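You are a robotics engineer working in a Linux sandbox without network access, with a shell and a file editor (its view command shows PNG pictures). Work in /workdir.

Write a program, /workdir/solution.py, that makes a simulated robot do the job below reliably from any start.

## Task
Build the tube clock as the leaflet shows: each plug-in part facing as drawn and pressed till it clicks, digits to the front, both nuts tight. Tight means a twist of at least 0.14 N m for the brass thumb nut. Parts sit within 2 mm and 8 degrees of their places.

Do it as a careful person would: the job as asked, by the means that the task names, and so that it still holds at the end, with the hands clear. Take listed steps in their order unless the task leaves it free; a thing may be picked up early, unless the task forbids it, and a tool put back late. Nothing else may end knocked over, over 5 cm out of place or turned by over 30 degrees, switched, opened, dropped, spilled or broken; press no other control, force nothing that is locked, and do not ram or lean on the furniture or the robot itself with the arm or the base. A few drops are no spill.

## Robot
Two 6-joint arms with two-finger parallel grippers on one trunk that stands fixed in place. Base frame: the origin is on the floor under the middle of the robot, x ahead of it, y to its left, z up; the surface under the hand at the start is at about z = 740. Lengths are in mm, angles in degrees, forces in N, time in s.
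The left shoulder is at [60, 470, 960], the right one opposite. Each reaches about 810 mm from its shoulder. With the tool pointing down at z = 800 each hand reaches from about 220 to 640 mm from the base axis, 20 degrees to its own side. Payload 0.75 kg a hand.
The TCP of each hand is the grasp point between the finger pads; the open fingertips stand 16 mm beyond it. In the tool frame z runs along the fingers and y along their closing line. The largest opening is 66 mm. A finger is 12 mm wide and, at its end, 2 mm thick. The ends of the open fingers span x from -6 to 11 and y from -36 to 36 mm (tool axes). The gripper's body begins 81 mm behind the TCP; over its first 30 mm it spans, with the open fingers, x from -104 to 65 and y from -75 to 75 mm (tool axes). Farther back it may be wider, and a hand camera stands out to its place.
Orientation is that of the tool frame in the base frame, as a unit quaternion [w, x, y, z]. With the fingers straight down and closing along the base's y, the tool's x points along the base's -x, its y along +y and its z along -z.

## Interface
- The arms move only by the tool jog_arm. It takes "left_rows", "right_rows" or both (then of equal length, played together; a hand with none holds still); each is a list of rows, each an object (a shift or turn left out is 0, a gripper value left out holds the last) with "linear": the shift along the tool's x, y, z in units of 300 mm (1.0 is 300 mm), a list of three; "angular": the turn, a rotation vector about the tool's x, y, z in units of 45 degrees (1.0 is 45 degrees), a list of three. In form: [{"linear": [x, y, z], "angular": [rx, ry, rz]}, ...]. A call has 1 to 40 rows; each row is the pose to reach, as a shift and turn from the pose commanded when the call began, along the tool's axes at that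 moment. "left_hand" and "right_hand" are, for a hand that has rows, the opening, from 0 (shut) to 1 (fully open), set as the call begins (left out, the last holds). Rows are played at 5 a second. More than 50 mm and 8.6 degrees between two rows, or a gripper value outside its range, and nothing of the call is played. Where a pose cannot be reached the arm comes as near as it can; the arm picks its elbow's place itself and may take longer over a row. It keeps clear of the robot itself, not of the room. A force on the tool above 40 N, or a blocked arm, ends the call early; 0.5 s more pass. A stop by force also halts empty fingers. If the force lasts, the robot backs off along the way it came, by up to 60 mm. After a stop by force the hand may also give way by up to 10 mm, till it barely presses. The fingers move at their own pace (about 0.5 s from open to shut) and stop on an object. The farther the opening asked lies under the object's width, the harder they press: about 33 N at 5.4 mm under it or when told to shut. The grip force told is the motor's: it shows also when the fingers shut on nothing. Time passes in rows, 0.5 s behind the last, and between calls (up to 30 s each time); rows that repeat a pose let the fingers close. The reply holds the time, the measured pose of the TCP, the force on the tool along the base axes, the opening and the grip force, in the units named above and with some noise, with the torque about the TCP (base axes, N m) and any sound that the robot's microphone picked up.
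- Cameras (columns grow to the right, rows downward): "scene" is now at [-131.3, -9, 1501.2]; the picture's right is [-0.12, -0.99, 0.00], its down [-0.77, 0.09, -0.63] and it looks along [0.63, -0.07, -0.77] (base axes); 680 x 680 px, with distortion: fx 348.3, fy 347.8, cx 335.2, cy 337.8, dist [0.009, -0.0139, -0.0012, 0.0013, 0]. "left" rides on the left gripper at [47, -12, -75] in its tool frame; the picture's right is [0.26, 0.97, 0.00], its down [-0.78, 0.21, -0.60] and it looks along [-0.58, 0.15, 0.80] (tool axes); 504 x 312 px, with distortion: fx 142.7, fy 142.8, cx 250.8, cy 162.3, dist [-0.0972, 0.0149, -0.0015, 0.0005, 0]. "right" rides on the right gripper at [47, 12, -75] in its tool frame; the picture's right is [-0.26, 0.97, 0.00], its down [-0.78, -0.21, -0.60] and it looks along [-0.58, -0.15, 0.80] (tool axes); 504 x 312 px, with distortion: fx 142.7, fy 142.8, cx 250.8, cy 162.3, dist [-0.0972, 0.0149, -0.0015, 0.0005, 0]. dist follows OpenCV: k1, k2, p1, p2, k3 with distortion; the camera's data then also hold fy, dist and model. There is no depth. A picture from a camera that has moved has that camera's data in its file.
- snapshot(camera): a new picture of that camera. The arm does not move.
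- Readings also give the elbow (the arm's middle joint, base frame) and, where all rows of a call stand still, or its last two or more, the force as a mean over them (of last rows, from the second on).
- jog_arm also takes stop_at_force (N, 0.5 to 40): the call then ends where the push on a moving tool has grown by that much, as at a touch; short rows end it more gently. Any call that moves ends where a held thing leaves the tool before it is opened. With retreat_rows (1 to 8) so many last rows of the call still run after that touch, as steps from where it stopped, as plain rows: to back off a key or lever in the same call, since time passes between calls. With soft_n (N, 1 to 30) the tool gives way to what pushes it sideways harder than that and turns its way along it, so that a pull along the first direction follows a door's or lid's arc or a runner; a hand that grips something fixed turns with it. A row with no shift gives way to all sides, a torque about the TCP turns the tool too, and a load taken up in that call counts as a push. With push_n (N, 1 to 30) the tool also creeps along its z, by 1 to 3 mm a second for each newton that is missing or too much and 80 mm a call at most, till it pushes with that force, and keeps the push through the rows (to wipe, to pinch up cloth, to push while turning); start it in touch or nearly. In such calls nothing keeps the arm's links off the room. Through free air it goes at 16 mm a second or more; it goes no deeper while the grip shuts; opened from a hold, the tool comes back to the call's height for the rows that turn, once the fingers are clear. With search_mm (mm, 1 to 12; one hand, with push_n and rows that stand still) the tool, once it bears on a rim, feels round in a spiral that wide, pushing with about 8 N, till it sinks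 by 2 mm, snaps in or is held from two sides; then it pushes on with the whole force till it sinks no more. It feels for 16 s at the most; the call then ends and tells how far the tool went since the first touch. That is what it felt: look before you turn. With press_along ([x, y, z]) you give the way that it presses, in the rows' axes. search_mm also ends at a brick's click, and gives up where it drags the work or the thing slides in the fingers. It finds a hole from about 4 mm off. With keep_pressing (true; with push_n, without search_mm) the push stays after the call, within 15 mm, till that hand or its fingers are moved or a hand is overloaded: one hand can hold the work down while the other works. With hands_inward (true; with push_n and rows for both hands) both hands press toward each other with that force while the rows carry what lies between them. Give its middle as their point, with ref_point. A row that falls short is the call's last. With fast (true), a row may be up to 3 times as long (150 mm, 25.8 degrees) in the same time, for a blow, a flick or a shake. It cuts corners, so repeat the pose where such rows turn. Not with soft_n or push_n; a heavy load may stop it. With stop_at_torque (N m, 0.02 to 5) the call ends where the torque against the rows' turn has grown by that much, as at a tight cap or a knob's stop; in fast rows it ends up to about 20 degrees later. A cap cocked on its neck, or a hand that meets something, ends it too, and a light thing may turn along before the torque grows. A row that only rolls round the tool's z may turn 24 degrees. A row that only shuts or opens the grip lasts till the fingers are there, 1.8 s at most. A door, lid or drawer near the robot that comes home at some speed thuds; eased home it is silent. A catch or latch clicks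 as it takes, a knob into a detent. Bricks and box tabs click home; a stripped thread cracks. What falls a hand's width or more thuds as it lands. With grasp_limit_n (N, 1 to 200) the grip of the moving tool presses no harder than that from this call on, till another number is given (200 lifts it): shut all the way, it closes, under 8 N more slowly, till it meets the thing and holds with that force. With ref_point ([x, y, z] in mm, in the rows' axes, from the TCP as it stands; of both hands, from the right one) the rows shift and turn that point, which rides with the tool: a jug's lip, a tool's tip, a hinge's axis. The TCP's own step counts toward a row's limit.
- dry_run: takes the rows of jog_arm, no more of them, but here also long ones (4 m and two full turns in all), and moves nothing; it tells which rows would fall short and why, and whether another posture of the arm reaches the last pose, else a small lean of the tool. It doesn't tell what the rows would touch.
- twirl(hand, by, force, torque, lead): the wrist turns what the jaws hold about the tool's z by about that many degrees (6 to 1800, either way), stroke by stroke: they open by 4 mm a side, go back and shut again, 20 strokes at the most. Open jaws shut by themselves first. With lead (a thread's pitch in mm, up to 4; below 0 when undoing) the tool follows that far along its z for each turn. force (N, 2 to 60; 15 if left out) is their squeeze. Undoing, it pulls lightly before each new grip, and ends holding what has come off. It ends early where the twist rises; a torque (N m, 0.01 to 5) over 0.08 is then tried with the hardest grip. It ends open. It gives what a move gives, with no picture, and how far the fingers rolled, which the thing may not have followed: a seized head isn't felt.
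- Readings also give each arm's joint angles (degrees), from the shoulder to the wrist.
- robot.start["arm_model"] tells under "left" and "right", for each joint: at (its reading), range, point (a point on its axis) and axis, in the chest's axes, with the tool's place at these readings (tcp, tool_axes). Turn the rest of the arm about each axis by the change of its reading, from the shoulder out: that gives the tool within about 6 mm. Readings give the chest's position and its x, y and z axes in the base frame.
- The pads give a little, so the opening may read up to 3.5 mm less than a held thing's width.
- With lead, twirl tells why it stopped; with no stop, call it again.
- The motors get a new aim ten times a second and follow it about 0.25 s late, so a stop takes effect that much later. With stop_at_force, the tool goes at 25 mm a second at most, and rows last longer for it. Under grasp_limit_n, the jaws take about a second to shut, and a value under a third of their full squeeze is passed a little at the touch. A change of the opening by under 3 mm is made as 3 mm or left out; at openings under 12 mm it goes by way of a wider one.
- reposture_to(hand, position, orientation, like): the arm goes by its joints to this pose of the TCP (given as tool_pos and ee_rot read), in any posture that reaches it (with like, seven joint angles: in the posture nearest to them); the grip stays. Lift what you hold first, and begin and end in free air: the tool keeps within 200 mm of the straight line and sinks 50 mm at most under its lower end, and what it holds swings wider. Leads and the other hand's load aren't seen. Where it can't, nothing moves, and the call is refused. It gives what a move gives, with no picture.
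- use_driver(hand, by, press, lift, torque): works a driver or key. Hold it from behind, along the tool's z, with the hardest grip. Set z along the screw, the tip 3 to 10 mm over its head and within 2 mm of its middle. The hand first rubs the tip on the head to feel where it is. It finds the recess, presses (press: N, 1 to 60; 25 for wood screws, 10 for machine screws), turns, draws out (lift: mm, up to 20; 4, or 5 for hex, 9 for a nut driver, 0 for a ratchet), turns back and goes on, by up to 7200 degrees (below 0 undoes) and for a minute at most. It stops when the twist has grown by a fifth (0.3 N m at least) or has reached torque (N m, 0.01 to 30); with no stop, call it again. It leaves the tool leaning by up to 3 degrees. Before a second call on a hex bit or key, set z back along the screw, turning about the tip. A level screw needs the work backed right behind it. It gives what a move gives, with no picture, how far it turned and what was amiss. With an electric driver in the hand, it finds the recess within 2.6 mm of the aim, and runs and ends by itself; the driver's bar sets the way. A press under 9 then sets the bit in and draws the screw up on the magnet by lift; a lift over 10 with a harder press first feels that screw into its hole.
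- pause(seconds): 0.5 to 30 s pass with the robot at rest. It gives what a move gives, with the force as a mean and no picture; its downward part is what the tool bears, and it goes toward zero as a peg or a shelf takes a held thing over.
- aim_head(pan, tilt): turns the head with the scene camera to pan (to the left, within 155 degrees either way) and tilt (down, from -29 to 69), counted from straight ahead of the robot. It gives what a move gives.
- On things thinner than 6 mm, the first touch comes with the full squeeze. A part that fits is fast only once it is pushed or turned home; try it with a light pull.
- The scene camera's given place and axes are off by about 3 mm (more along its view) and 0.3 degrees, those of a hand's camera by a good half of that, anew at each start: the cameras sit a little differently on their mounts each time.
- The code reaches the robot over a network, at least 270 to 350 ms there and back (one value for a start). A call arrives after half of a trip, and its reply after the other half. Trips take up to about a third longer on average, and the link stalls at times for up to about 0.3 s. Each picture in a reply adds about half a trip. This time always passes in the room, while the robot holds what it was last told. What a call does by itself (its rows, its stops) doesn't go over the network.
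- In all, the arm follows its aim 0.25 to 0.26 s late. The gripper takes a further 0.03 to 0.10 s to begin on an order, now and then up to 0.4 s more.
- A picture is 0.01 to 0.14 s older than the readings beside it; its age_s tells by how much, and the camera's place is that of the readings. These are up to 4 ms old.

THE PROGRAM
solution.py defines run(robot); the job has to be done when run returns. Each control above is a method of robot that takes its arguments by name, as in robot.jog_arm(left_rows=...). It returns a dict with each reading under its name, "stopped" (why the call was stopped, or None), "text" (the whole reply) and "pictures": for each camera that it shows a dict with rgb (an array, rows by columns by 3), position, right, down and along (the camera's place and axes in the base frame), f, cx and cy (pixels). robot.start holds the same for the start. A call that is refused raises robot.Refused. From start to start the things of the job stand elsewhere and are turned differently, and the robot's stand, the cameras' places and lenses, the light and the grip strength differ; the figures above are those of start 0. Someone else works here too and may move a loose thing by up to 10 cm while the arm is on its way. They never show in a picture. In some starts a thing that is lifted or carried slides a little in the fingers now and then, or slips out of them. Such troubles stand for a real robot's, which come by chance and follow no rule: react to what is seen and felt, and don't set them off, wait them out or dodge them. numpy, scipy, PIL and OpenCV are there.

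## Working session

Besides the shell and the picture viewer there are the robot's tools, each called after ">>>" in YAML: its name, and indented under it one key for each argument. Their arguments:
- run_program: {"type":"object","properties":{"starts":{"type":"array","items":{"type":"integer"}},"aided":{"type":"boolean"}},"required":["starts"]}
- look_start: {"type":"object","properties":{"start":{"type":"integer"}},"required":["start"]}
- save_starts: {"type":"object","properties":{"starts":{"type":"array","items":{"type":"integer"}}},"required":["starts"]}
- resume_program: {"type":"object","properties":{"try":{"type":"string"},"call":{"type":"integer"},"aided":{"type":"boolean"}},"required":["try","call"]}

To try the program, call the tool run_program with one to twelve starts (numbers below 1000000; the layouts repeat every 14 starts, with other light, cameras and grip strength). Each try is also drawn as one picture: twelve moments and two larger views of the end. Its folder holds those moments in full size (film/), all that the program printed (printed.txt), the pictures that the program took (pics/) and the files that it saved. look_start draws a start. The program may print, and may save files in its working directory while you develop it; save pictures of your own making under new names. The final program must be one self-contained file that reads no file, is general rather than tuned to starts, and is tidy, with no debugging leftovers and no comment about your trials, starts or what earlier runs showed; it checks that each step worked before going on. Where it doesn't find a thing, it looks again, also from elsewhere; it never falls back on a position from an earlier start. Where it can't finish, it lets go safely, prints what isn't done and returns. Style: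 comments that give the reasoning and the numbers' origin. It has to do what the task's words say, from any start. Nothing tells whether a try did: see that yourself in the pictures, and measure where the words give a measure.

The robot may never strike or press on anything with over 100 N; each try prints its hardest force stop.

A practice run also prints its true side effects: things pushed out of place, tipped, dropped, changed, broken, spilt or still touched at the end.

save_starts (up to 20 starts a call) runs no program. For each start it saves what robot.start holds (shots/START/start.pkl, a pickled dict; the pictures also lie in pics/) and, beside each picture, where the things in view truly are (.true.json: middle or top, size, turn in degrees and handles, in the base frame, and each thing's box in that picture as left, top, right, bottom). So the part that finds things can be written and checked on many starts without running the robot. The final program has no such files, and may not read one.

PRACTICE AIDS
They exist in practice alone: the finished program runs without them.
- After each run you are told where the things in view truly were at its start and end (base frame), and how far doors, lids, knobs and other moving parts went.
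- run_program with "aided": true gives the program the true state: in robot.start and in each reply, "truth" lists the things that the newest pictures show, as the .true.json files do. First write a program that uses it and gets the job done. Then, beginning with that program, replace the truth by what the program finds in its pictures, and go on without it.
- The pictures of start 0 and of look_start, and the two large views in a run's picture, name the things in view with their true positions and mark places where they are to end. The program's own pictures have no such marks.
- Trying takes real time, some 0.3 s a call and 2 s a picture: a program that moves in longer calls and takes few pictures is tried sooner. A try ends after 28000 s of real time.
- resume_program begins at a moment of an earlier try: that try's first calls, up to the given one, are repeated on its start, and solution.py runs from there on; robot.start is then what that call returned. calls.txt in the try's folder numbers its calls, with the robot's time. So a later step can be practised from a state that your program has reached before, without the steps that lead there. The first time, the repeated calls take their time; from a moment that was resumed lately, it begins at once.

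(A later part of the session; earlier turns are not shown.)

```bash
cd /workdir; cat src/30_things.py src/40_look.py
```

```text
PAINTS = {
    "walnut": (105, 72, 55), "board": (58, 82, 62), "ring": (235, 230, 220), "ring wall": (150, 160, 150),
    "black": (38, 38, 40), "red": (165, 55, 45), "blue": (50, 80, 165), "yellow": (235, 200, 50),
    "silver": (205, 205, 205), "brass": (185, 145, 50), "gold": (205, 165, 70), "pads": (85, 100, 62),
    "hole": (15, 15, 15), "beech": (215, 180, 130), "navy": (30, 35, 80), "white": (235, 235, 235),
    "lead": (220, 215, 205), "legs": (110, 110, 110), "print": (90, 90, 90), "grey": (60, 60, 62),
    "walnut rim": (105, 72, 55), "orange": (190, 105, 50), "mica": (200, 190, 175),
    "stripe": (230, 220, 200), "screen": (50, 48, 52), "disc": (130, 125, 115), "copper": (190, 105, 55),
    "glass": (150, 125, 95), "shade": (45, 38, 28),
}

FINGER = [np.array(points, float) for points in (
    [(0, 0, 17), (9, 0.4, 18), (9.1, 2.5, 16), (16.4, 18, -20), (13, 3, -26), (22, 25, -44),
     (20, 5.5, -69), (-25, 35, -55), (-28, 8.5, -71)],
    [(20, 11.5, -33), (24, 8, -42), (22, 9, -56), (14, 33, -33), (26, 33, -44), (22.5, 28, -56),
     (-20, 10, -60), (-18, 34, -71)],
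    [(-2, 30, -52), (17, 29, -52), (14, 12, -85), (14, 34, -87), (-30, 12, -85), (-30, 45, -85),
     (-27, 10, -55)])]
FINGER_EDGES = [(np.array([(-3.2, 0.84, 10), (-14.0, 3.78, -20)]), (-1, 0)),
                (np.array([(9.94, 4.24, 12), (13.97, 12.92, -8)]), (0, -1))]


TABLE = 740.0
BOARD, SOCKET_RIM, RING_TOP, STUD_TOP = 16.7, 20.2, 24.0, 52.2
RING_Y, ROW_Y, STUD_X, STUD_Y = -14.0, 17.05, 98.0, 4.0
RINGS = (-74.0, -48.0, -13.0, 13.0, 48.0, 74.0)


def base_model():
    solids = [Solid((0, 0, 109.5, 34.55), 1.9, 13.8, "walnut rim", "walnut"),
              Solid((0, 0, 108.6, 33.65), 13.8, 14.4, "walnut", "walnut rim"), Solid((0, 0, 105, 30.8), 14.4, BOARD, "board")]
    for x in RINGS:
        at = (x, RING_Y)
        solids += [Solid((*at, 11.95), RING_TOP - 0.3, RING_TOP, "ring", holes=[(*at, 10.1)]),
                   Solid((*at, 11.95), BOARD, RING_TOP - 0.3, "ring", "ring wall", [(*at, 10.1)], "ring"),
                   Solid((*at, 10.2), BOARD, 22.5, "lead", "ring wall", [(*at, 8.5)]),
                   Solid((*at, 5.8), BOARD, BOARD + 0.1, "pads", holes=[(*at, 4.2)])]
    for x, inside, paint in ((-55, (18.65, 8.45), "black"), (-2, (15.7, 9.65), "red"),
                             (40, (10.7, 9.65), "blue"), (70, (6.75,), "black")):
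        solids.append(Solid((x, ROW_Y, *np.add(inside, 1.6)), BOARD, SOCKET_RIM, paint, holes=[(x, ROW_Y, *inside)]))
    solids += [Solid(mark, BOARD, BOARD + 0.1, paint) for mark, paint in (
        ((-69, ROW_Y, 2.8), "white"), ((-8.9, ROW_Y, 6.2, 6.2), "yellow"), ((37.6, ROW_Y, 6.2), "silver"))]
    for side in (1, -1):
        stud = (side * STUD_X, STUD_Y, 2.1)
        solids += [Solid(stud, BOARD, 43, "brass"), Solid(stud, 43, STUD_TOP, "gold")]
    return solids


BASE = base_model()
CHIP = [Solid((0, 0, 18, 6.7), 1.7, 7.9, "black"), Solid((0, 0, 18, 7.85), 0.2, 5.2, "legs", holes=[(0, 0, 30, 6.65)]),
        Solid((-14.8, 0, 2.55), 7.9, 8, "white"), Solid((3.15, 0, 11.9, 2.3), 7.9, 8, "print")]
RED = [Solid((0, 0, 15, 9), 0, 5, "black"), Solid((0, 0, 15, 9), 5, 6.9, "red"),
       Solid((-7.25, 0, 6.3, 6.45), 6.9, 14.6, "yellow"), Solid((8.1, 0, 4.4), 6.9, 15.7, "navy"),
       Solid((8.1, 0, 3.85), 15.7, 15.8, "silver")]
BLUE = [Solid((0, 0, 10, 9), 0, 5.2, "black"), Solid((0, 0, 10, 9), 5.2, 7, "blue"),
        Solid((-2.55, 0, 6.3), 7, 10.9, "silver"), Solid((7.4, 0, 1.85, 4.8), 7, 9.3, "grey")]
BUZZER = [Solid((0, 0, 6), 0, 11.9, "black"), Solid((0, 0, 5.5), 11.9, 12, "white")]
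SLEEVE = [Solid((0, 0, 7), 0, 19, "grey", "black", [(0, 0, 3.1)], "hole"), Solid((0, 0, 3.2), 0, 3, "hole")]
NUT = [Solid((0, 0, 10.4), 0.4, 12.3, "brass", holes=[(0, 0, 2.6)], inner="hole"), Solid((0, 0, 2.7), 0, 1.5, "hole")]
PLATE = [Solid((0, 0, 108, 29), 0, 2.8, "gold", holes=[(x, RING_Y, 10.5) for x in RINGS]
               + [(side * STUD_X, STUD_Y, 2.55) for side in (1, -1)])]
RESTING_PLATE = PLATE + [Solid((0, 0, 104, 26), -1, -0.1, "shade")] + [
    Solid((side * 74, RING_Y, 6, 12), -1, 0, "beech") for side in (1, -1)]

TUBE = [Solid((0, 0, 8.9), 11, 19.1, "glass", "black"), Solid((0, -8.9, 1.35, 0.2), 11, 18.7, "stripe"),
        Solid((0, 0, 7.7), 23.5, 24.1, "disc"), Solid((0, 2.4, 6.35, 0.4), 25.7, 53.4, "screen"),
        Solid((0, 33.8, 5.05), -2.3, -1.5, "copper", holes=[(0, 33.8, 4.55)], lying=True),
        Solid((0, 44.5, 4.0), -2.3, -1.5, "copper", holes=[(0, 44.5, 3.5)], lying=True),
        Solid((0, 0, 7.6), 54.2, 54.8, "mica")]
LOOSE_TUBE = [Solid((0, 0, 8.9), 0, 11, "black")] + TUBE
RACK = [Solid((0, 0, 68, 46), 0, 16, "beech")]
TABLE_GREY = 145.0
HOLES = [(x, y) for y in (-26, 26) for x in (-46, 0, 46)]
TUBE_SKETCH = [TUBE[0], Solid((0, 0, 5), 24, 54, "screen"), TUBE[-1]]
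FULL_RACK = RACK + [solid.moved(x, y, 5) for x, y in HOLES for solid in TUBE_SKETCH]


class Kind:
    """A kind of thing.  size is (half length, half width, height) or (radius, height); it is sought at
    turns step apart, looks the same after period, and lies rest above the table."""

    def __init__(self, name, solids, size, step=360, period=360, rest=0.0, sketch=None):
        self.name, self.solids, self.size, self.rest = name, solids, size, rest
        self.turns, self.sketch = np.arange(0, period, step), sketch or solids
        self.large, self.round = size[0] > 30, step == 360


KINDS = {kind.name: kind for kind in (
    Kind("base", BASE, (110, 35, 17), 6, sketch=BASE[:3] + BASE[3:27:4] + BASE[31:34]),
    Kind("rack", FULL_RACK, (68, 46, 17), 10, 180), Kind("plate", PLATE, (108, 29, 3), 6, rest=12.0, sketch=RESTING_PLATE),
    Kind("chip", CHIP, (18, 8, 8), 18), Kind("red module", RED, (15, 9, 16), 20),
    Kind("blue module", BLUE, (10, 9, 11), 30), Kind("buzzer", BUZZER, (6, 12)), Kind("sleeve", SLEEVE, (7, 19)),
    Kind("nut", NUT, (10.5, 13)), Kind("tube", LOOSE_TUBE, (9.5, 67), 15))}

# Heights above the table of a seated part's foot, of the sockets' rims and of the studs' tops, as felt.
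SEATED, RIM, STUD = 18.0, 22.0, 49.0
PLATE_SEAT, NUT_SEAT, NUT_LOOSE = 37.0, 40.0, 44.3
# The leaflet's steps in their order: what goes on, and its places on the base.
STEPS = [("chip", [(-55, ROW_Y, SEATED)]), ("red module", [(-2, ROW_Y, SEATED)]),
         ("blue module", [(40, ROW_Y, SEATED)]), ("buzzer", [(70, ROW_Y, SEATED)]),
         ("sleeve", [(side * STUD_X, STUD_Y, SEATED) for side in (-1, 1)]), ("plate", [(0, 0, PLATE_SEAT)]),
         ("nut", [(side * STUD_X, STUD_Y, NUT_SEAT) for side in (-1, 1)]),
         ("tube", [(x, RING_Y, SEATED) for x in RINGS])]
PLUGS = [name for name, _ in STEPS[:4]]

def finger_points(points, opening, sign):
    return (points + (0, opening / 2, 0)) * (1, sign, 1)


def finger_mask(lens, mount, opening):
    """The pixels of a hand's picture that its own fingers and body fill."""
    mask = np.zeros((lens.height, lens.width), np.uint8)
    steps = np.linspace(0, 1, 6, endpoint=False)[:, None]
    for piece in FINGER:
        for sign in (1, -1):
            points = carry(inv(mount), finger_points(piece, opening, sign))
            points[:, 2] = np.maximum(points[:, 2], 2)
            flat = (points[:, :2] / points[:, 2:]).astype(np.float32)
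            hull = points[cv2.convexHull(flat, returnPoints=False)[:, 0]][:, None]
            rim = (hull * (1 - steps) + np.roll(hull, -1, 0) * steps).reshape(-1, 3)
            cv2.fillPoly(mask, [np.round(lens.pixels(rim) * 8).astype(np.int32)], 1, shift=3)
    mask[int(0.86 * lens.height):] = 1
    return grow(mask, 2)


def stencil(shot, solids, frame, soft):
    """The model as this picture would show it under even light: its window, its cover and its colours."""
    seen = inv(shot.camera) @ frame
    left, top, right, bottom = window = shot.lens.window(carry(seen, corners_of(solids)), 5)
    if min(right - left, bottom - top) < 6:
        return window, np.zeros((1, 1), np.float32), None
    label, _, faces = draw(solids, seen, shot.lens, window)
    colours = np.vstack([np.zeros((1, 3), np.float32), nominal(faces)])[label].mean(0)
    return window, (label > 0).mean(0, dtype=np.float32), blur(colours, np.hypot(soft, shot.lens.blur))


def sums(image, window, reach, weights):
    """The sum of the picture times the weights, for each shift of the window by up to reach rows and columns."""
    rows, columns = np.broadcast_to(np.ceil(reach).astype(int), 2)
    left, top, right, bottom = np.add(window, (-columns, -rows, columns, rows))
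    height, width = image.shape[:2]
    part = cv2.copyMakeBorder(image[max(top, 0):bottom, max(left, 0):right], max(-top, 0), max(bottom - height, 0),
                              max(-left, 0), max(right - width, 0), cv2.BORDER_CONSTANT)
    return cv2.matchTemplate(part, weights.astype(np.float32), cv2.TM_CCORR)


def best_shift(shot, frame, window, body, scores):
    """The best score, and the pose moved on its own level to where that was."""
    row, column = np.subtract(np.unravel_index(scores.argmax(), scores.shape), np.floor_divide(scores.shape, 2))
    rows, columns = np.nonzero(body)
    middle = np.array([window[0] + columns.mean(), window[1] + rows.mean()])
    before, after = shot.on_level([middle, middle + (column, row)], frame[2, 3] + 8)
    return float(scores.max()), shifted(frame, after - before)


def slide(shot, solids, frame, reach, soft=1.0):
    """Finds a large thing by the pattern within its outline, up to reach pixels from frame."""
    window, body, colours = stencil(shot, solids, frame, soft)
    if body.sum() < 8:
        return 0.0, frame
    drawn = colours + (1 - blur(body, np.hypot(soft, shot.lens.blur)))[..., None] * shot.usual_colour(window)
    drawn = (drawn - Match.spread(drawn, body, 4 + soft)) * body[..., None]
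    image, energy = shot.detail(soft)
    scale = np.sqrt((sums(energy, window, reach, body) + 20 * body.sum()) * (drawn ** 2).sum() + 1e-6)
    return best_shift(shot, frame, window, body, sums(image, window, reach, drawn) / scale)


def spot(shot, solids, frame, reach, soft=0.6):
    """Finds a small thing by how it stands out from the table, up to reach pixels from frame.

    The score is the share of the contrast there that the model explains in its own colours.
    """
    window, body, colours = stencil(shot, solids, frame, soft)
    if body.sum() < 4:
        return 0.0, frame
    body = blur(body, np.hypot(soft, shot.lens.blur))
    near = np.minimum(8 * blur(body, 2.0), 1)
    free, ground, contrast, products = shot.contrast(np.sqrt(body.sum()), soft)

    def total(image, weights):
        return sums(image, window, reach, weights)

    # With the picture as ground * (1 - body) + gain * colours, all terms of the squared error are sums.
    energy = total(products[0], near)
    bare = energy + 2 * total(products[1], body) + total(products[2], body ** 2)
    overlap = total(contrast, colours) + total(ground, colours * body[..., None])
    own = total(free, (colours ** 2).sum(-1)) + 1e-3
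    light = total(ground, np.dstack([near / 3] * 3)) / (total(free, near) + 1e-3) / TABLE_GREY
    gain = np.clip(overlap / own, 0.7 * light, 1.4 * light)
    error = bare - 2 * gain * overlap + gain ** 2 * own
    return best_shift(shot, frame, window, body > 0.1, (energy - error) / (energy + 40 * near.sum()))


def from_above(shot, middle, span, grain):
    """A part of the table as a camera in the same place would show it looking straight down, grain mm to the pixel."""
    eye, corner = shot.camera[:3, 3], middle[:2] + span
    size = np.ceil(2 * np.asarray(span) / grain).astype(int)
    lens = Lens({"rgb": np.empty(size), "f": (eye[2] - TABLE) / grain,
                 "cx": (corner[1] - eye[1]) / grain, "cy": (corner[0] - eye[0]) / grain})
    camera = pose(eye, np.array([-Y, -X, -Z]).T)
    at = shot.pixels(carry(camera, np.dstack([lens.flat, np.ones(size)]))).astype(np.float32)
    hidden = cv2.remap(shot.hidden.astype(np.uint8), at, None, cv2.INTER_NEAREST, borderValue=1) > 0
    return Shot(cv2.remap(blur(shot.image, 0.7), at, None, cv2.INTER_LINEAR), lens, camera, hidden)


def specks(shot, middle, span, count=45):
    """Places on the table within span of middle where something small stands out, the plainest first."""
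    size = 18 * shot.lens.focus[0] / norm(middle - shot.camera[:3, 3])
    strength = blur(np.linalg.norm(shot.contrast(size, 0.6)[2], axis=-1), size / 4)
    rows, columns = np.nonzero((strength == cv2.dilate(strength, np.ones((5, 5)))) & (strength > 7))
    order = np.argsort(-strength[rows, columns])
    places = shot.on_level(np.c_[columns, rows][order], TABLE + 6) - Z * 6
    ahead = carry(inv(shot.camera), places)[:, 2] > 0
    return places[ahead & (np.abs(places - middle)[:, :2] < span).all(1)][:count]


def search(shot, kind, middle, span, count=4, sketch=None):
    """The likeliest poses of a kind of thing within span (x and y) of middle, at any turn, as (score, pose)."""
    found, sketch = [], sketch or kind.sketch
    if kind.large:
        # Tall things lean away from the camera, so the model is drawn anew for each 320 mm of the table's width.
        above = from_above(shot, middle, np.add(span, 120), 3.5)
        strips = int(span[1] / 160) + 1
        for y in middle[1] + span[1] * ((2 * np.arange(strips) + 1) / strips - 1):
            reach = np.array([span[0], span[1] / strips]) / 3.5
            found += [slide(above, sketch, level(middle[0], y, TABLE + kind.rest, yaw), reach) for yaw in kind.turns]
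    else:
        for place in specks(shot, middle, span):
            reach = 10 * shot.lens.focus[0] / norm(place - shot.camera[:3, 3])
            found += [spot(shot, sketch, level(*place, yaw), reach) for yaw in kind.turns]
    best = []
    for score, frame in sorted(found, key=lambda entry: -entry[0]):
        if len(best) < count and all(norm(frame[:2, 3] - other[:2, 3]) > max(14, kind.size[-2])
                                     or (kind.large and frame[:2, 0] @ other[:2, 0] < 0) for _, other in best):
            best.append((score, frame))
    return best


def find_mount(lens, grey, mount):
    """Shifts a camera's mount until the open fingers' straight edges fall where the picture shows them."""
    grey, given = blur(grey, 0.7), mount
    for reach in (7, 4, 2.5):
        steps, rows, misses = np.arange(-reach, reach, 0.1), [np.eye(3) * 0.2], [0.2 * gap(given, mount)[:3]]
        for (tip, root), outside in FINGER_EDGES:
            for sign in (1, -1):
                points = finger_points(np.linspace(tip, root, 14), WIDEST, sign)
                at, *others = (lens.pixels(carry(inv(shifted(mount, by)), points)) for by in (0 * X, X, Y, Z))
                across = (at[-1] - at[0])[::-1] * (1, -1) / norm(at[-1] - at[0])
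                across *= np.sign(across @ (np.multiply(outside, (sign, 1))))
                spots = at[:, None] + steps[:, None] * across
                beyond, before = (map_coordinates(grey, (spots + k * across).T[::-1]).T for k in (0.7, -0.7))
                rise = beyond - before
                found = (rise.max(1) > 8) & (rise.argmax(1) % (len(steps) - 1) > 0)
                if found.sum() > 5:
                    for half in np.array_split(np.flatnonzero(found), 2):
                        rows.append([[(other - at)[half].mean(0) @ across for other in others]])
                        misses.append([np.median(steps[rise.argmax(1)[half]])])
        mount = shifted(mount, np.linalg.lstsq(np.vstack(rows), np.concatenate(misses), rcond=None)[0])
    return mount
```

```bash
cd /workdir; cat src/50_arm.py src/55_room.py src/60_calib.py
```

```text
# ----------------------------------------------------------------------------
# The arms.
# ----------------------------------------------------------------------------

# Link lengths as robot.start["arm_model"] gives them.
UPPER_ARM, FOREARM, HAND = np.array([59.55, 0.0, 300.0]), 300.0, 199.7
TOOL_DOWN = np.diag([-1.0, 1.0, -1.0])
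WIDEST = 66.0
# The joints' ranges from the same model, less a few degrees; the wrist is kept bent, off its singular line.
LOWEST, HIGHEST = np.array([-120.0, -60, 14, -110, 6, -170]), np.array([120.0, 68, 150, 110, 122, 170])
# Friction: a joint stays put until its order leads by SLACK degrees, and then stops within SCATTER.
SLACK = np.array([0.11, 0.8, 0.32, 0.2, 0.12, 0.12])
SCATTER = np.array([0.06, 0.07, 0.11, 0.1, 0.14, 0.14])
# N m for each degree by which an order leads its joint, from force readings against a fixed stop.
STIFFNESS = np.array([1.6, 4.6, 4.0, 1.0, 2.1, 0.25])


def quaternion_axes(quaternion):
    w, x, y, z = quaternion
    return Rotation.from_quat([x, y, z, w]).as_matrix()


def heading_vector(heading):
    return turn(Z * heading)[:, 0]


def heading_of(vector):
    return float(np.degrees(np.arctan2(vector[1], vector[0])))


def pointing(heading, lean=0.0, toward=None):
    """Tool axes with the camera on the near side as one looks along heading, and the fingers
    leaning from straight down toward that heading or another one."""
    way = heading_vector(heading if toward is None else toward)
    return turn(np.cross(way, Z) * lean) @ turn(Z * heading) @ TOOL_DOWN


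def camera_pose(picture):
    left, _, right = np.linalg.svd(np.stack([picture["right"], picture["down"], picture["along"]], 1))
    return pose(picture["position"], left @ right)


class Kinematics:
    """An arm's six joints, counted about the base's z or y when all stand at 0."""

    def __init__(self, shoulder):
        self.shoulder = np.asarray(shoulder, float)

    def chain(self, joints):
        """The tool's pose and its Jacobian (mm and degrees for a degree)."""
        axes, place, lines = np.eye(3), self.shoulder, []
        for angle, axis, link in zip(joints, (Z, Y, Y, Z, Y, Z), (0 * Z, UPPER_ARM, FOREARM * Z, 0 * Z, 0 * Z, HAND * Z)):
            lines.append((axes @ axis, place))
            axes = axes @ turn(axis * angle)
            place = place + axes @ link
        directions, points = np.array(lines).transpose(1, 0, 2)
        return pose(place, axes), np.c_[np.radians(np.cross(directions, place - points)), directions].T

    def forward(self, joints):
        return self.chain(joints)[0]

    def inverse(self, tool):
        """The joints for a pose with the elbow up and the wrist bent down, or None beyond reach."""
        wrist = tool[:3, 3] - HAND * tool[:3, 2] - self.shoulder
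        out, far, upper = np.hypot(*wrist[:2]), norm(wrist), norm(UPPER_ARM)
        cosine = (upper ** 2 + far ** 2 - FOREARM ** 2) / (2 * upper * far)
        if abs(cosine) >= 1:
            return None
        waist = np.degrees(np.arctan2(wrist[1], wrist[0]))
        first = np.arctan2(out, wrist[2]) - np.arccos(cosine)
        second = np.degrees(np.arctan2(out - upper * np.sin(first), wrist[2] - upper * np.cos(first)))
        shoulder = np.degrees(first - np.arctan2(UPPER_ARM[0], UPPER_ARM[2]))
        rest = (turn(Z * waist) @ turn(Y * second)).T @ tool[:3, :3]
        roll, bend, spin = np.degrees([np.arctan2(rest[1, 2], rest[0, 2]), np.arccos(np.clip(rest[2, 2], -1, 1)),
                                       np.arctan2(rest[2, 1], -rest[2, 0])])
        return np.array([waist, shoulder, second - shoulder, roll, bend, spin])


class Arm(Kinematics):
    """An arm with its camera.  Poses are those of the real fingers, not the ones that the motors tell."""

    def __init__(self, link, side):
        start = link.robot.start
        super().__init__(np.add(start["chest position"], start["arm_model"][side]["point"][1]))
        self.link, self.side = link, side
        self.signs = np.ones(6) if side == "right" else np.array([-1.0, 1, 1, -1, 1, -1])
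        self.offsets, self.bend = np.zeros(6), np.eye(4)
        self.read(start)
        self.order = self.joints.copy()
        self.sag, self.slack = np.zeros(6), SLACK.copy()
        self.unsure = np.array([np.diag([0.3, 0.2 * slack]) ** 2 for slack in SLACK])
        self.lens = Lens(start["pictures"][side])
        self.told_mount = inv(self.forward(self.joints)) @ camera_pose(start["pictures"][side])
        self.mount = self.told_mount.copy()
        self.brightest = np.zeros((self.lens.height, self.lens.width), np.float32)
        self.views, self.held, self.parked = [], None, False
        link.arms.append(self)

    def read(self, reply):
        """The joint readings are rounded to 0.1 degrees, a millimetre at the tool; the pose sharpens them."""
        joints = np.delete(reply[self.side + "_joint angles"], 2) * self.signs
        told = pose(reply[self.side + "_tool_pos"], quaternion_axes(reply[self.side + "_ee_rot"]))
        tool, jacobian = self.chain(joints)
        weights = 1 / np.array([0.1, 0.1, 0.1, 0.05, 0.05, 0.05])
        rows = np.vstack([jacobian * weights[:, None], np.eye(6) / 0.04])
        self.joints = joints + np.linalg.lstsq(rows, np.r_[gap(told, tool) * weights, np.zeros(6)], rcond=None)[0]
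        self.force = np.array(reply[self.side + "_wrist_force"], float)
        self.torque = np.array(reply[self.side + "_torque"], float)
        self.opening = float(reply[self.side + "_opening"])

    def tool_at(self, joints):
        return self.forward(joints + self.offsets) @ self.bend

    @property
    def tool(self):
        return self.tool_at(self.joints)

    def solve(self, tool):
        joints = self.inverse(tool @ inv(self.bend))
        return None if joints is None else joints - self.offsets

    def leeway(self, tool):
        """By how many degrees the joints stay inside their ranges at this pose; below 0 it is out of reach."""
        joints = self.solve(tool)
        return -90.0 if joints is None else float(np.minimum(joints - LOWEST, HIGHEST - joints).min())

    def outward(self, point):
        return heading_of(point - self.shoulder)

    def play(self, orders, **options):
        """Sends a list of joint orders as rows.  Gives the last reply."""
        steps, last, self.parked = [], self.order, False
        for order in orders:
            step = gap(self.forward(order), self.forward(last))
            count = int(max(norm(step[:3]) / 44, norm(step[3:]) / 7.8)) + 1
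            steps += [last + (order - last) * (k + 1) / count for k in range(count)]
            last = order
        for first in range(0, len(steps), 40):
            part, back = steps[first:first + 40], inv(self.forward(self.order))
            moves = [back @ self.forward(order) for order in part]
            rows = [{"linear": (move[:3, 3] / 300).tolist(), "angular": (turn_of(move) / 45).tolist()} for move in moves]
            reply = self.link.call("jog_arm", **{self.side + "_rows": rows}, **options)
            self.order = part[-1]
            # After a stop, and after a call that pushes, the robot takes the measured pose as its order.
            if reply["stopped"] or "push_n" in options or "out of reach" in reply["text"]:
                self.order = self.joints.copy()
                reply["short"] = True
                break
        return reply

    def follow(self, path, hold=2, free=True, **options):
        """Takes the joints along a path, each led by its slack, and then eases them.

        Only a move through free air tells anything about sag and slack.
        """
        orders, last, way = [], self.joints, np.zeros(6)
        start = self.joints
        for joints in path:
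            moving = np.abs(joints - last) > SCATTER / 2
            way = np.where(moving, np.sign(joints - last), way)
            last = np.where(moving, joints, last)
            orders.append(joints + self.sag + way * self.slack)
        reply = self.play(orders + orders[-1:] * hold + [path[-1] + self.sag], **options)
        if free and "short" not in reply:
            self.learn(path[-1] - self.joints, way, np.abs(path[-1] - start).max())
        return reply

    def learn(self, short, way, travel):
        """A Kalman step for each joint's sag and slack, from how far it fell short."""
        for k in range(6):
            self.unsure[k] += np.diag([0.015 + 0.01 * min(travel, 30), 0.001 * min(travel, 30)]) ** 2
            if way[k]:
                effect = np.array([1.0, way[k]])
                gain = self.unsure[k] @ effect / (effect @ self.unsure[k] @ effect + SCATTER[k] ** 2)
                self.sag[k] += gain[0] * short[k]
                self.slack[k] = np.clip(self.slack[k] + gain[1] * short[k], SLACK[k] / 2, SLACK[k] * 2)
                self.unsure[k] -= np.outer(gain, effect @ self.unsure[k])

    def line(self, target, pace=30.0, first=None):
        """Joint positions along the straight way to a pose."""
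        first = self.joints if first is None else first
        start, goal = self.tool_at(first), self.solve(target)
        spin = goal[5] - first[5]
        step = gap(target @ pose(axes=turn(-Z * spin)), start)
        count = int(max(norm(step[:3]) / pace, norm(step[3:]) / 5, abs(spin) / 6.5)) + 1
        path = []
        for k in range(1, count):
            joints = self.solve(nudged(start, step * k / count) @ pose(axes=turn(Z * spin * k / count)))
            even = first + (goal - first) * k / count
            if joints is None or (np.minimum(joints - LOWEST, HIGHEST - joints)[:5] < 0).any():
                joints = even
            joints[5] = even[5] + wrap(joints[5] - even[5])
            path.append(joints)
        return path + [goal]

    def move(self, *targets, pace=30.0, **options):
        path = [self.joints]
        for target in targets:
            path += self.line(target, pace, path[-1])
        return self.follow(path[1:], **options)

    def settle(self, target, within=0.6, tries=4):
        """Moves to a pose again and again until the readings have the fingers there; height counts half."""
        for _ in range(tries):
            miss = gap(target, self.tool)
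            if norm(miss[:3] * (1, 1, 0.5)) < within and norm(miss[3:]) < 0.7:
                break
            self.move(target, pace=12)

    def lead(self, force, torque=(0, 0, 0)):
        """By how much the orders must lead the joints for the tool to exert this force and torque."""
        jacobian = self.chain(self.joints)[1]
        return (np.degrees(force) @ jacobian[:3] / 1000 + np.asarray(torque) @ jacobian[3:]) / STIFFNESS

    def press(self, force, at=(0, 0, 0), rows=6, **options):
        """Builds up a force at a point of the tool.  A plain order to go down would push sideways too, half as hard."""
        lead = self.lead(force, np.cross(self.tool[:3, :3] @ at, force) / 1000)
        lead += np.clip(lead, -self.slack, self.slack) * 0.7
        start, end = self.order, self.joints + self.sag + lead
        ramp = [start + (end - start) * (k + 1) / rows for k in range(rows)]
        return self.play(ramp + [end] * 3, **options)

    def ease(self):
        """Takes all push off the tool, so that it does not spring aside when it comes free."""
        rest = self.joints + self.sag
        return self.play([(self.order + rest) / 2] + [rest] * 3)

    def grip(self, opening, **options):
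        return self.play([self.order] * 3, **{self.side + "_hand": opening / WIDEST}, **options)

    def look(self):
        picture = self.link.call("snapshot", camera=self.side)["pictures"][self.side]
        # The joints creep; the picture's data tell where they had got to.
        flange, jacobian = self.chain(self.joints)
        self.joints = self.joints + np.linalg.lstsq(
            jacobian, gap(camera_pose(picture) @ inv(self.told_mount), flange), rcond=1e-3)[0]
        if self.opening > WIDEST - 0.5:
            self.brightest = np.maximum(self.brightest, picture["rgb"].mean(2, dtype=np.float32))
        return Shot(picture["rgb"], self.lens, self.tool @ self.mount, finger_mask(self.lens, self.mount, self.opening))


class Link:
    def __init__(self, robot):
        self.robot, self.arms, self.heard = robot, [], ""

    def call(self, name, **arguments):
        reply = getattr(self.robot, name)(**arguments)
        self.heard += str(reply.get("heard") or "")
        if "left_tool_pos" in reply:
            for arm in self.arms:
                arm.read(reply)
        return reply


# ----------------------------------------------------------------------------
# Keeping clear.  The hand is a cloud of points and each thing an upright box.
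# ----------------------------------------------------------------------------


def box_points(low, high, spacing):
    """Points on the faces of a box."""
    lines = [np.linspace(a, b, int((b - a) / spacing) + 2) for a, b in zip(low, high)]
    grid = np.stack(np.meshgrid(*lines), -1).reshape(-1, 3)
    return grid[((grid == low) | (grid == high)).any(1)]


# The body as the robot's description gives it, drawn on to the wrist, and the camera's housing.
BODY_POINTS = np.vstack([box_points((-104, -75, -111), (65, 75, -81), 20), box_points((-50, -50, -230), (65, 50, -111), 30),
                         [(x, y, z) for x, z in ((31, -88), (47, -75), (63, -62), (77, -81)) for y in (-35, -12, 12, 35)]])
# One finger, from its 2 mm end back to the slide: the corners of its section at each depth.
FINGER_POINTS = np.array([(x, y, z) for z in (16, 12, 8, 3, -3, -10, -20, -32, -45, -60)
                          for x in np.linspace(-2 - 0.36 * (16 - z), 10 + 0.2 * (16 - z), 4)
                          for y in (0.1 * (16 - z), 2.5 + 0.44 * (16 - z))])


def hand_points(opening):
    return np.vstack([finger_points(FINGER_POINTS, opening, 1), finger_points(FINGER_POINTS, opening, -1), BODY_POINTS])


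def room_around(points, boxes):
    """The least distance from points to boxes, each the pose of its foot and a size as in Kind."""
    least = np.inf
    for frame, size in boxes:
        at = np.abs(carry(inv(frame), points) - Z * size[-1] / 2)
        out = at - (*size[:2], size[2] / 2) if len(size) == 3 else np.c_[np.hypot(*at.T[:2]) - size[0], at[:, 2] - size[1] / 2]
        least = min(least, (np.linalg.norm(np.maximum(out, 0), axis=1) + np.minimum(out.max(1), 0)).min())
    return float(least)


def raised(arm, tool, by):
    """The pose so much higher, drawn in toward the shoulder as far as the arm's reach asks."""
    for back in range(0, 200, 5):
        higher = shifted(tool, Z * by - heading_vector(arm.outward(tool[:3, 3])) * back)
        if arm.leeway(higher) > 0:
            return higher
    return tool


def travel(arm, target, boxes, load=None, margin=22.0):
    """Takes the hand to a pose by the lowest way that keeps it and its load (points in the tool's frame) clear.

    The margin is twice what the soft joints sag on a long move.
    """
    points = hand_points(arm.opening) if load is None else np.vstack([hand_points(arm.opening), load])

    def room(tool):
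        cloud = carry(tool, points)
        return min(room_around(cloud, boxes), cloud[:, 2].min() - TABLE)

    start, best = arm.tool, None
    lower = min(start[2, 3], target[2, 3])
    for rise in range(0, 281, 20):
        ends = [raised(arm, tool, max(lower + rise - tool[2, 3], 0)) for tool in (start, target)]
        least = min(room(arm.tool_at(joints)) for joints in [arm.solve(ends[0])] + arm.line(ends[1], 20, arm.solve(ends[0]))
                    if joints is not None)
        if best is None or least > best[0] + 1:
            best = least, ends
        if least > margin:
            break
    over_start, over_target = best[1]
    if norm(gap(over_start, start)) > 1:
        reply = arm.move(over_start, over_target)
    else:
        reply = arm.move(over_target)
    if norm(gap(over_target, target)) > 1 and not reply["stopped"]:
        reply = arm.move(target, pace=20)
    return reply


def view_pose(arm, point, distance, spin=0.0, lean=0.0, toward=0.0):
    """A tool pose that has the point in the free upper half of the hand's picture.

    spin and toward count from the line that leads out from the shoulder.  The tool leans out
    farther where the arm would not reach otherwise.
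    """
    out = arm.outward(point)
    sight = np.array([-0.12, -np.sign(arm.mount[1, 3]) * 0.08, 1.0])
    for more in range(0, 60, 4):
        axes = turn(np.cross(heading_vector(out), Z) * more) @ pointing(out + spin, lean, out + toward)
        tool = pose(point - axes @ (sight * distance + arm.mount[:3, 3]), axes)
        if arm.leeway(tool) > 2:
            return tool
    return None


def calibrate(arms, anchors):
    """Finds the joints' zero errors from views of the base, which stands flat on the table.

    Each view is (joints, the base as the camera saw it, its information matrix, the number of the
    place where the base stood).  anchors holds a guess (x, y, yaw) for each place; better ones come back.
    """
    arms = [arm for arm in arms if arm.views]
    count = 12 * len(arms)
    # The robot's description allows for some degrees at the joints, and 6 mm or so in the head camera's guess.
    doubts = np.r_[np.tile([1.5, 1.5, 1.5, 3, 3, 3, 1, 1, 1, 0.2, 0.2, 0.2], len(arms)), np.tile([6, 6, 1], len(anchors))]
    guess = np.r_[np.zeros(count), np.ravel(anchors)]
    floor = np.diag([0.4, 0.4, 0.4, 0.3, 0.3, 0.1]) ** 2
    views = [(arm, joints, seen, np.linalg.inv(np.linalg.cholesky(4 * np.linalg.inv(sure) + floor)), place)
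             for arm in arms for joints, seen, sure, place in arm.views]

    def misses(scaled):
        values = guess + scaled * doubts
        for arm, own in zip(arms, values[:count].reshape(-1, 12)):
            arm.offsets, arm.bend = own[:6], pose(own[6:9], turn(own[9:]))
        stood = [level(x, y, TABLE, yaw) for x, y, yaw in values[count:].reshape(-1, 3)]
        return np.concatenate([white @ gap(arm.tool_at(joints) @ arm.mount @ seen, stood[place])
                               for arm, joints, seen, white, place in views] + [scaled])

    scaled = least_squares(misses, np.zeros(len(guess)), loss="soft_l1", f_scale=2, max_nfev=15).x
    misses(scaled)
    return (guess + scaled * doubts)[count:].reshape(-1, 3)


def find_blur(shot, solids, frame):
    """Cameras differ in sharpness; this keeps the blur with which the drawing fits best."""
    scores = {}
    for shot.lens.blur in (0.45, 0.55, 0.65, 0.8, 1.0, 1.25):
        match = Match(shot, solids, frame)
        scores[shot.lens.blur] = ((match.image - match.drawn) ** 2 * match.weight[..., None]).sum() / match.weight.sum()
    shot.lens.blur = min(scores, key=scores.get)
```

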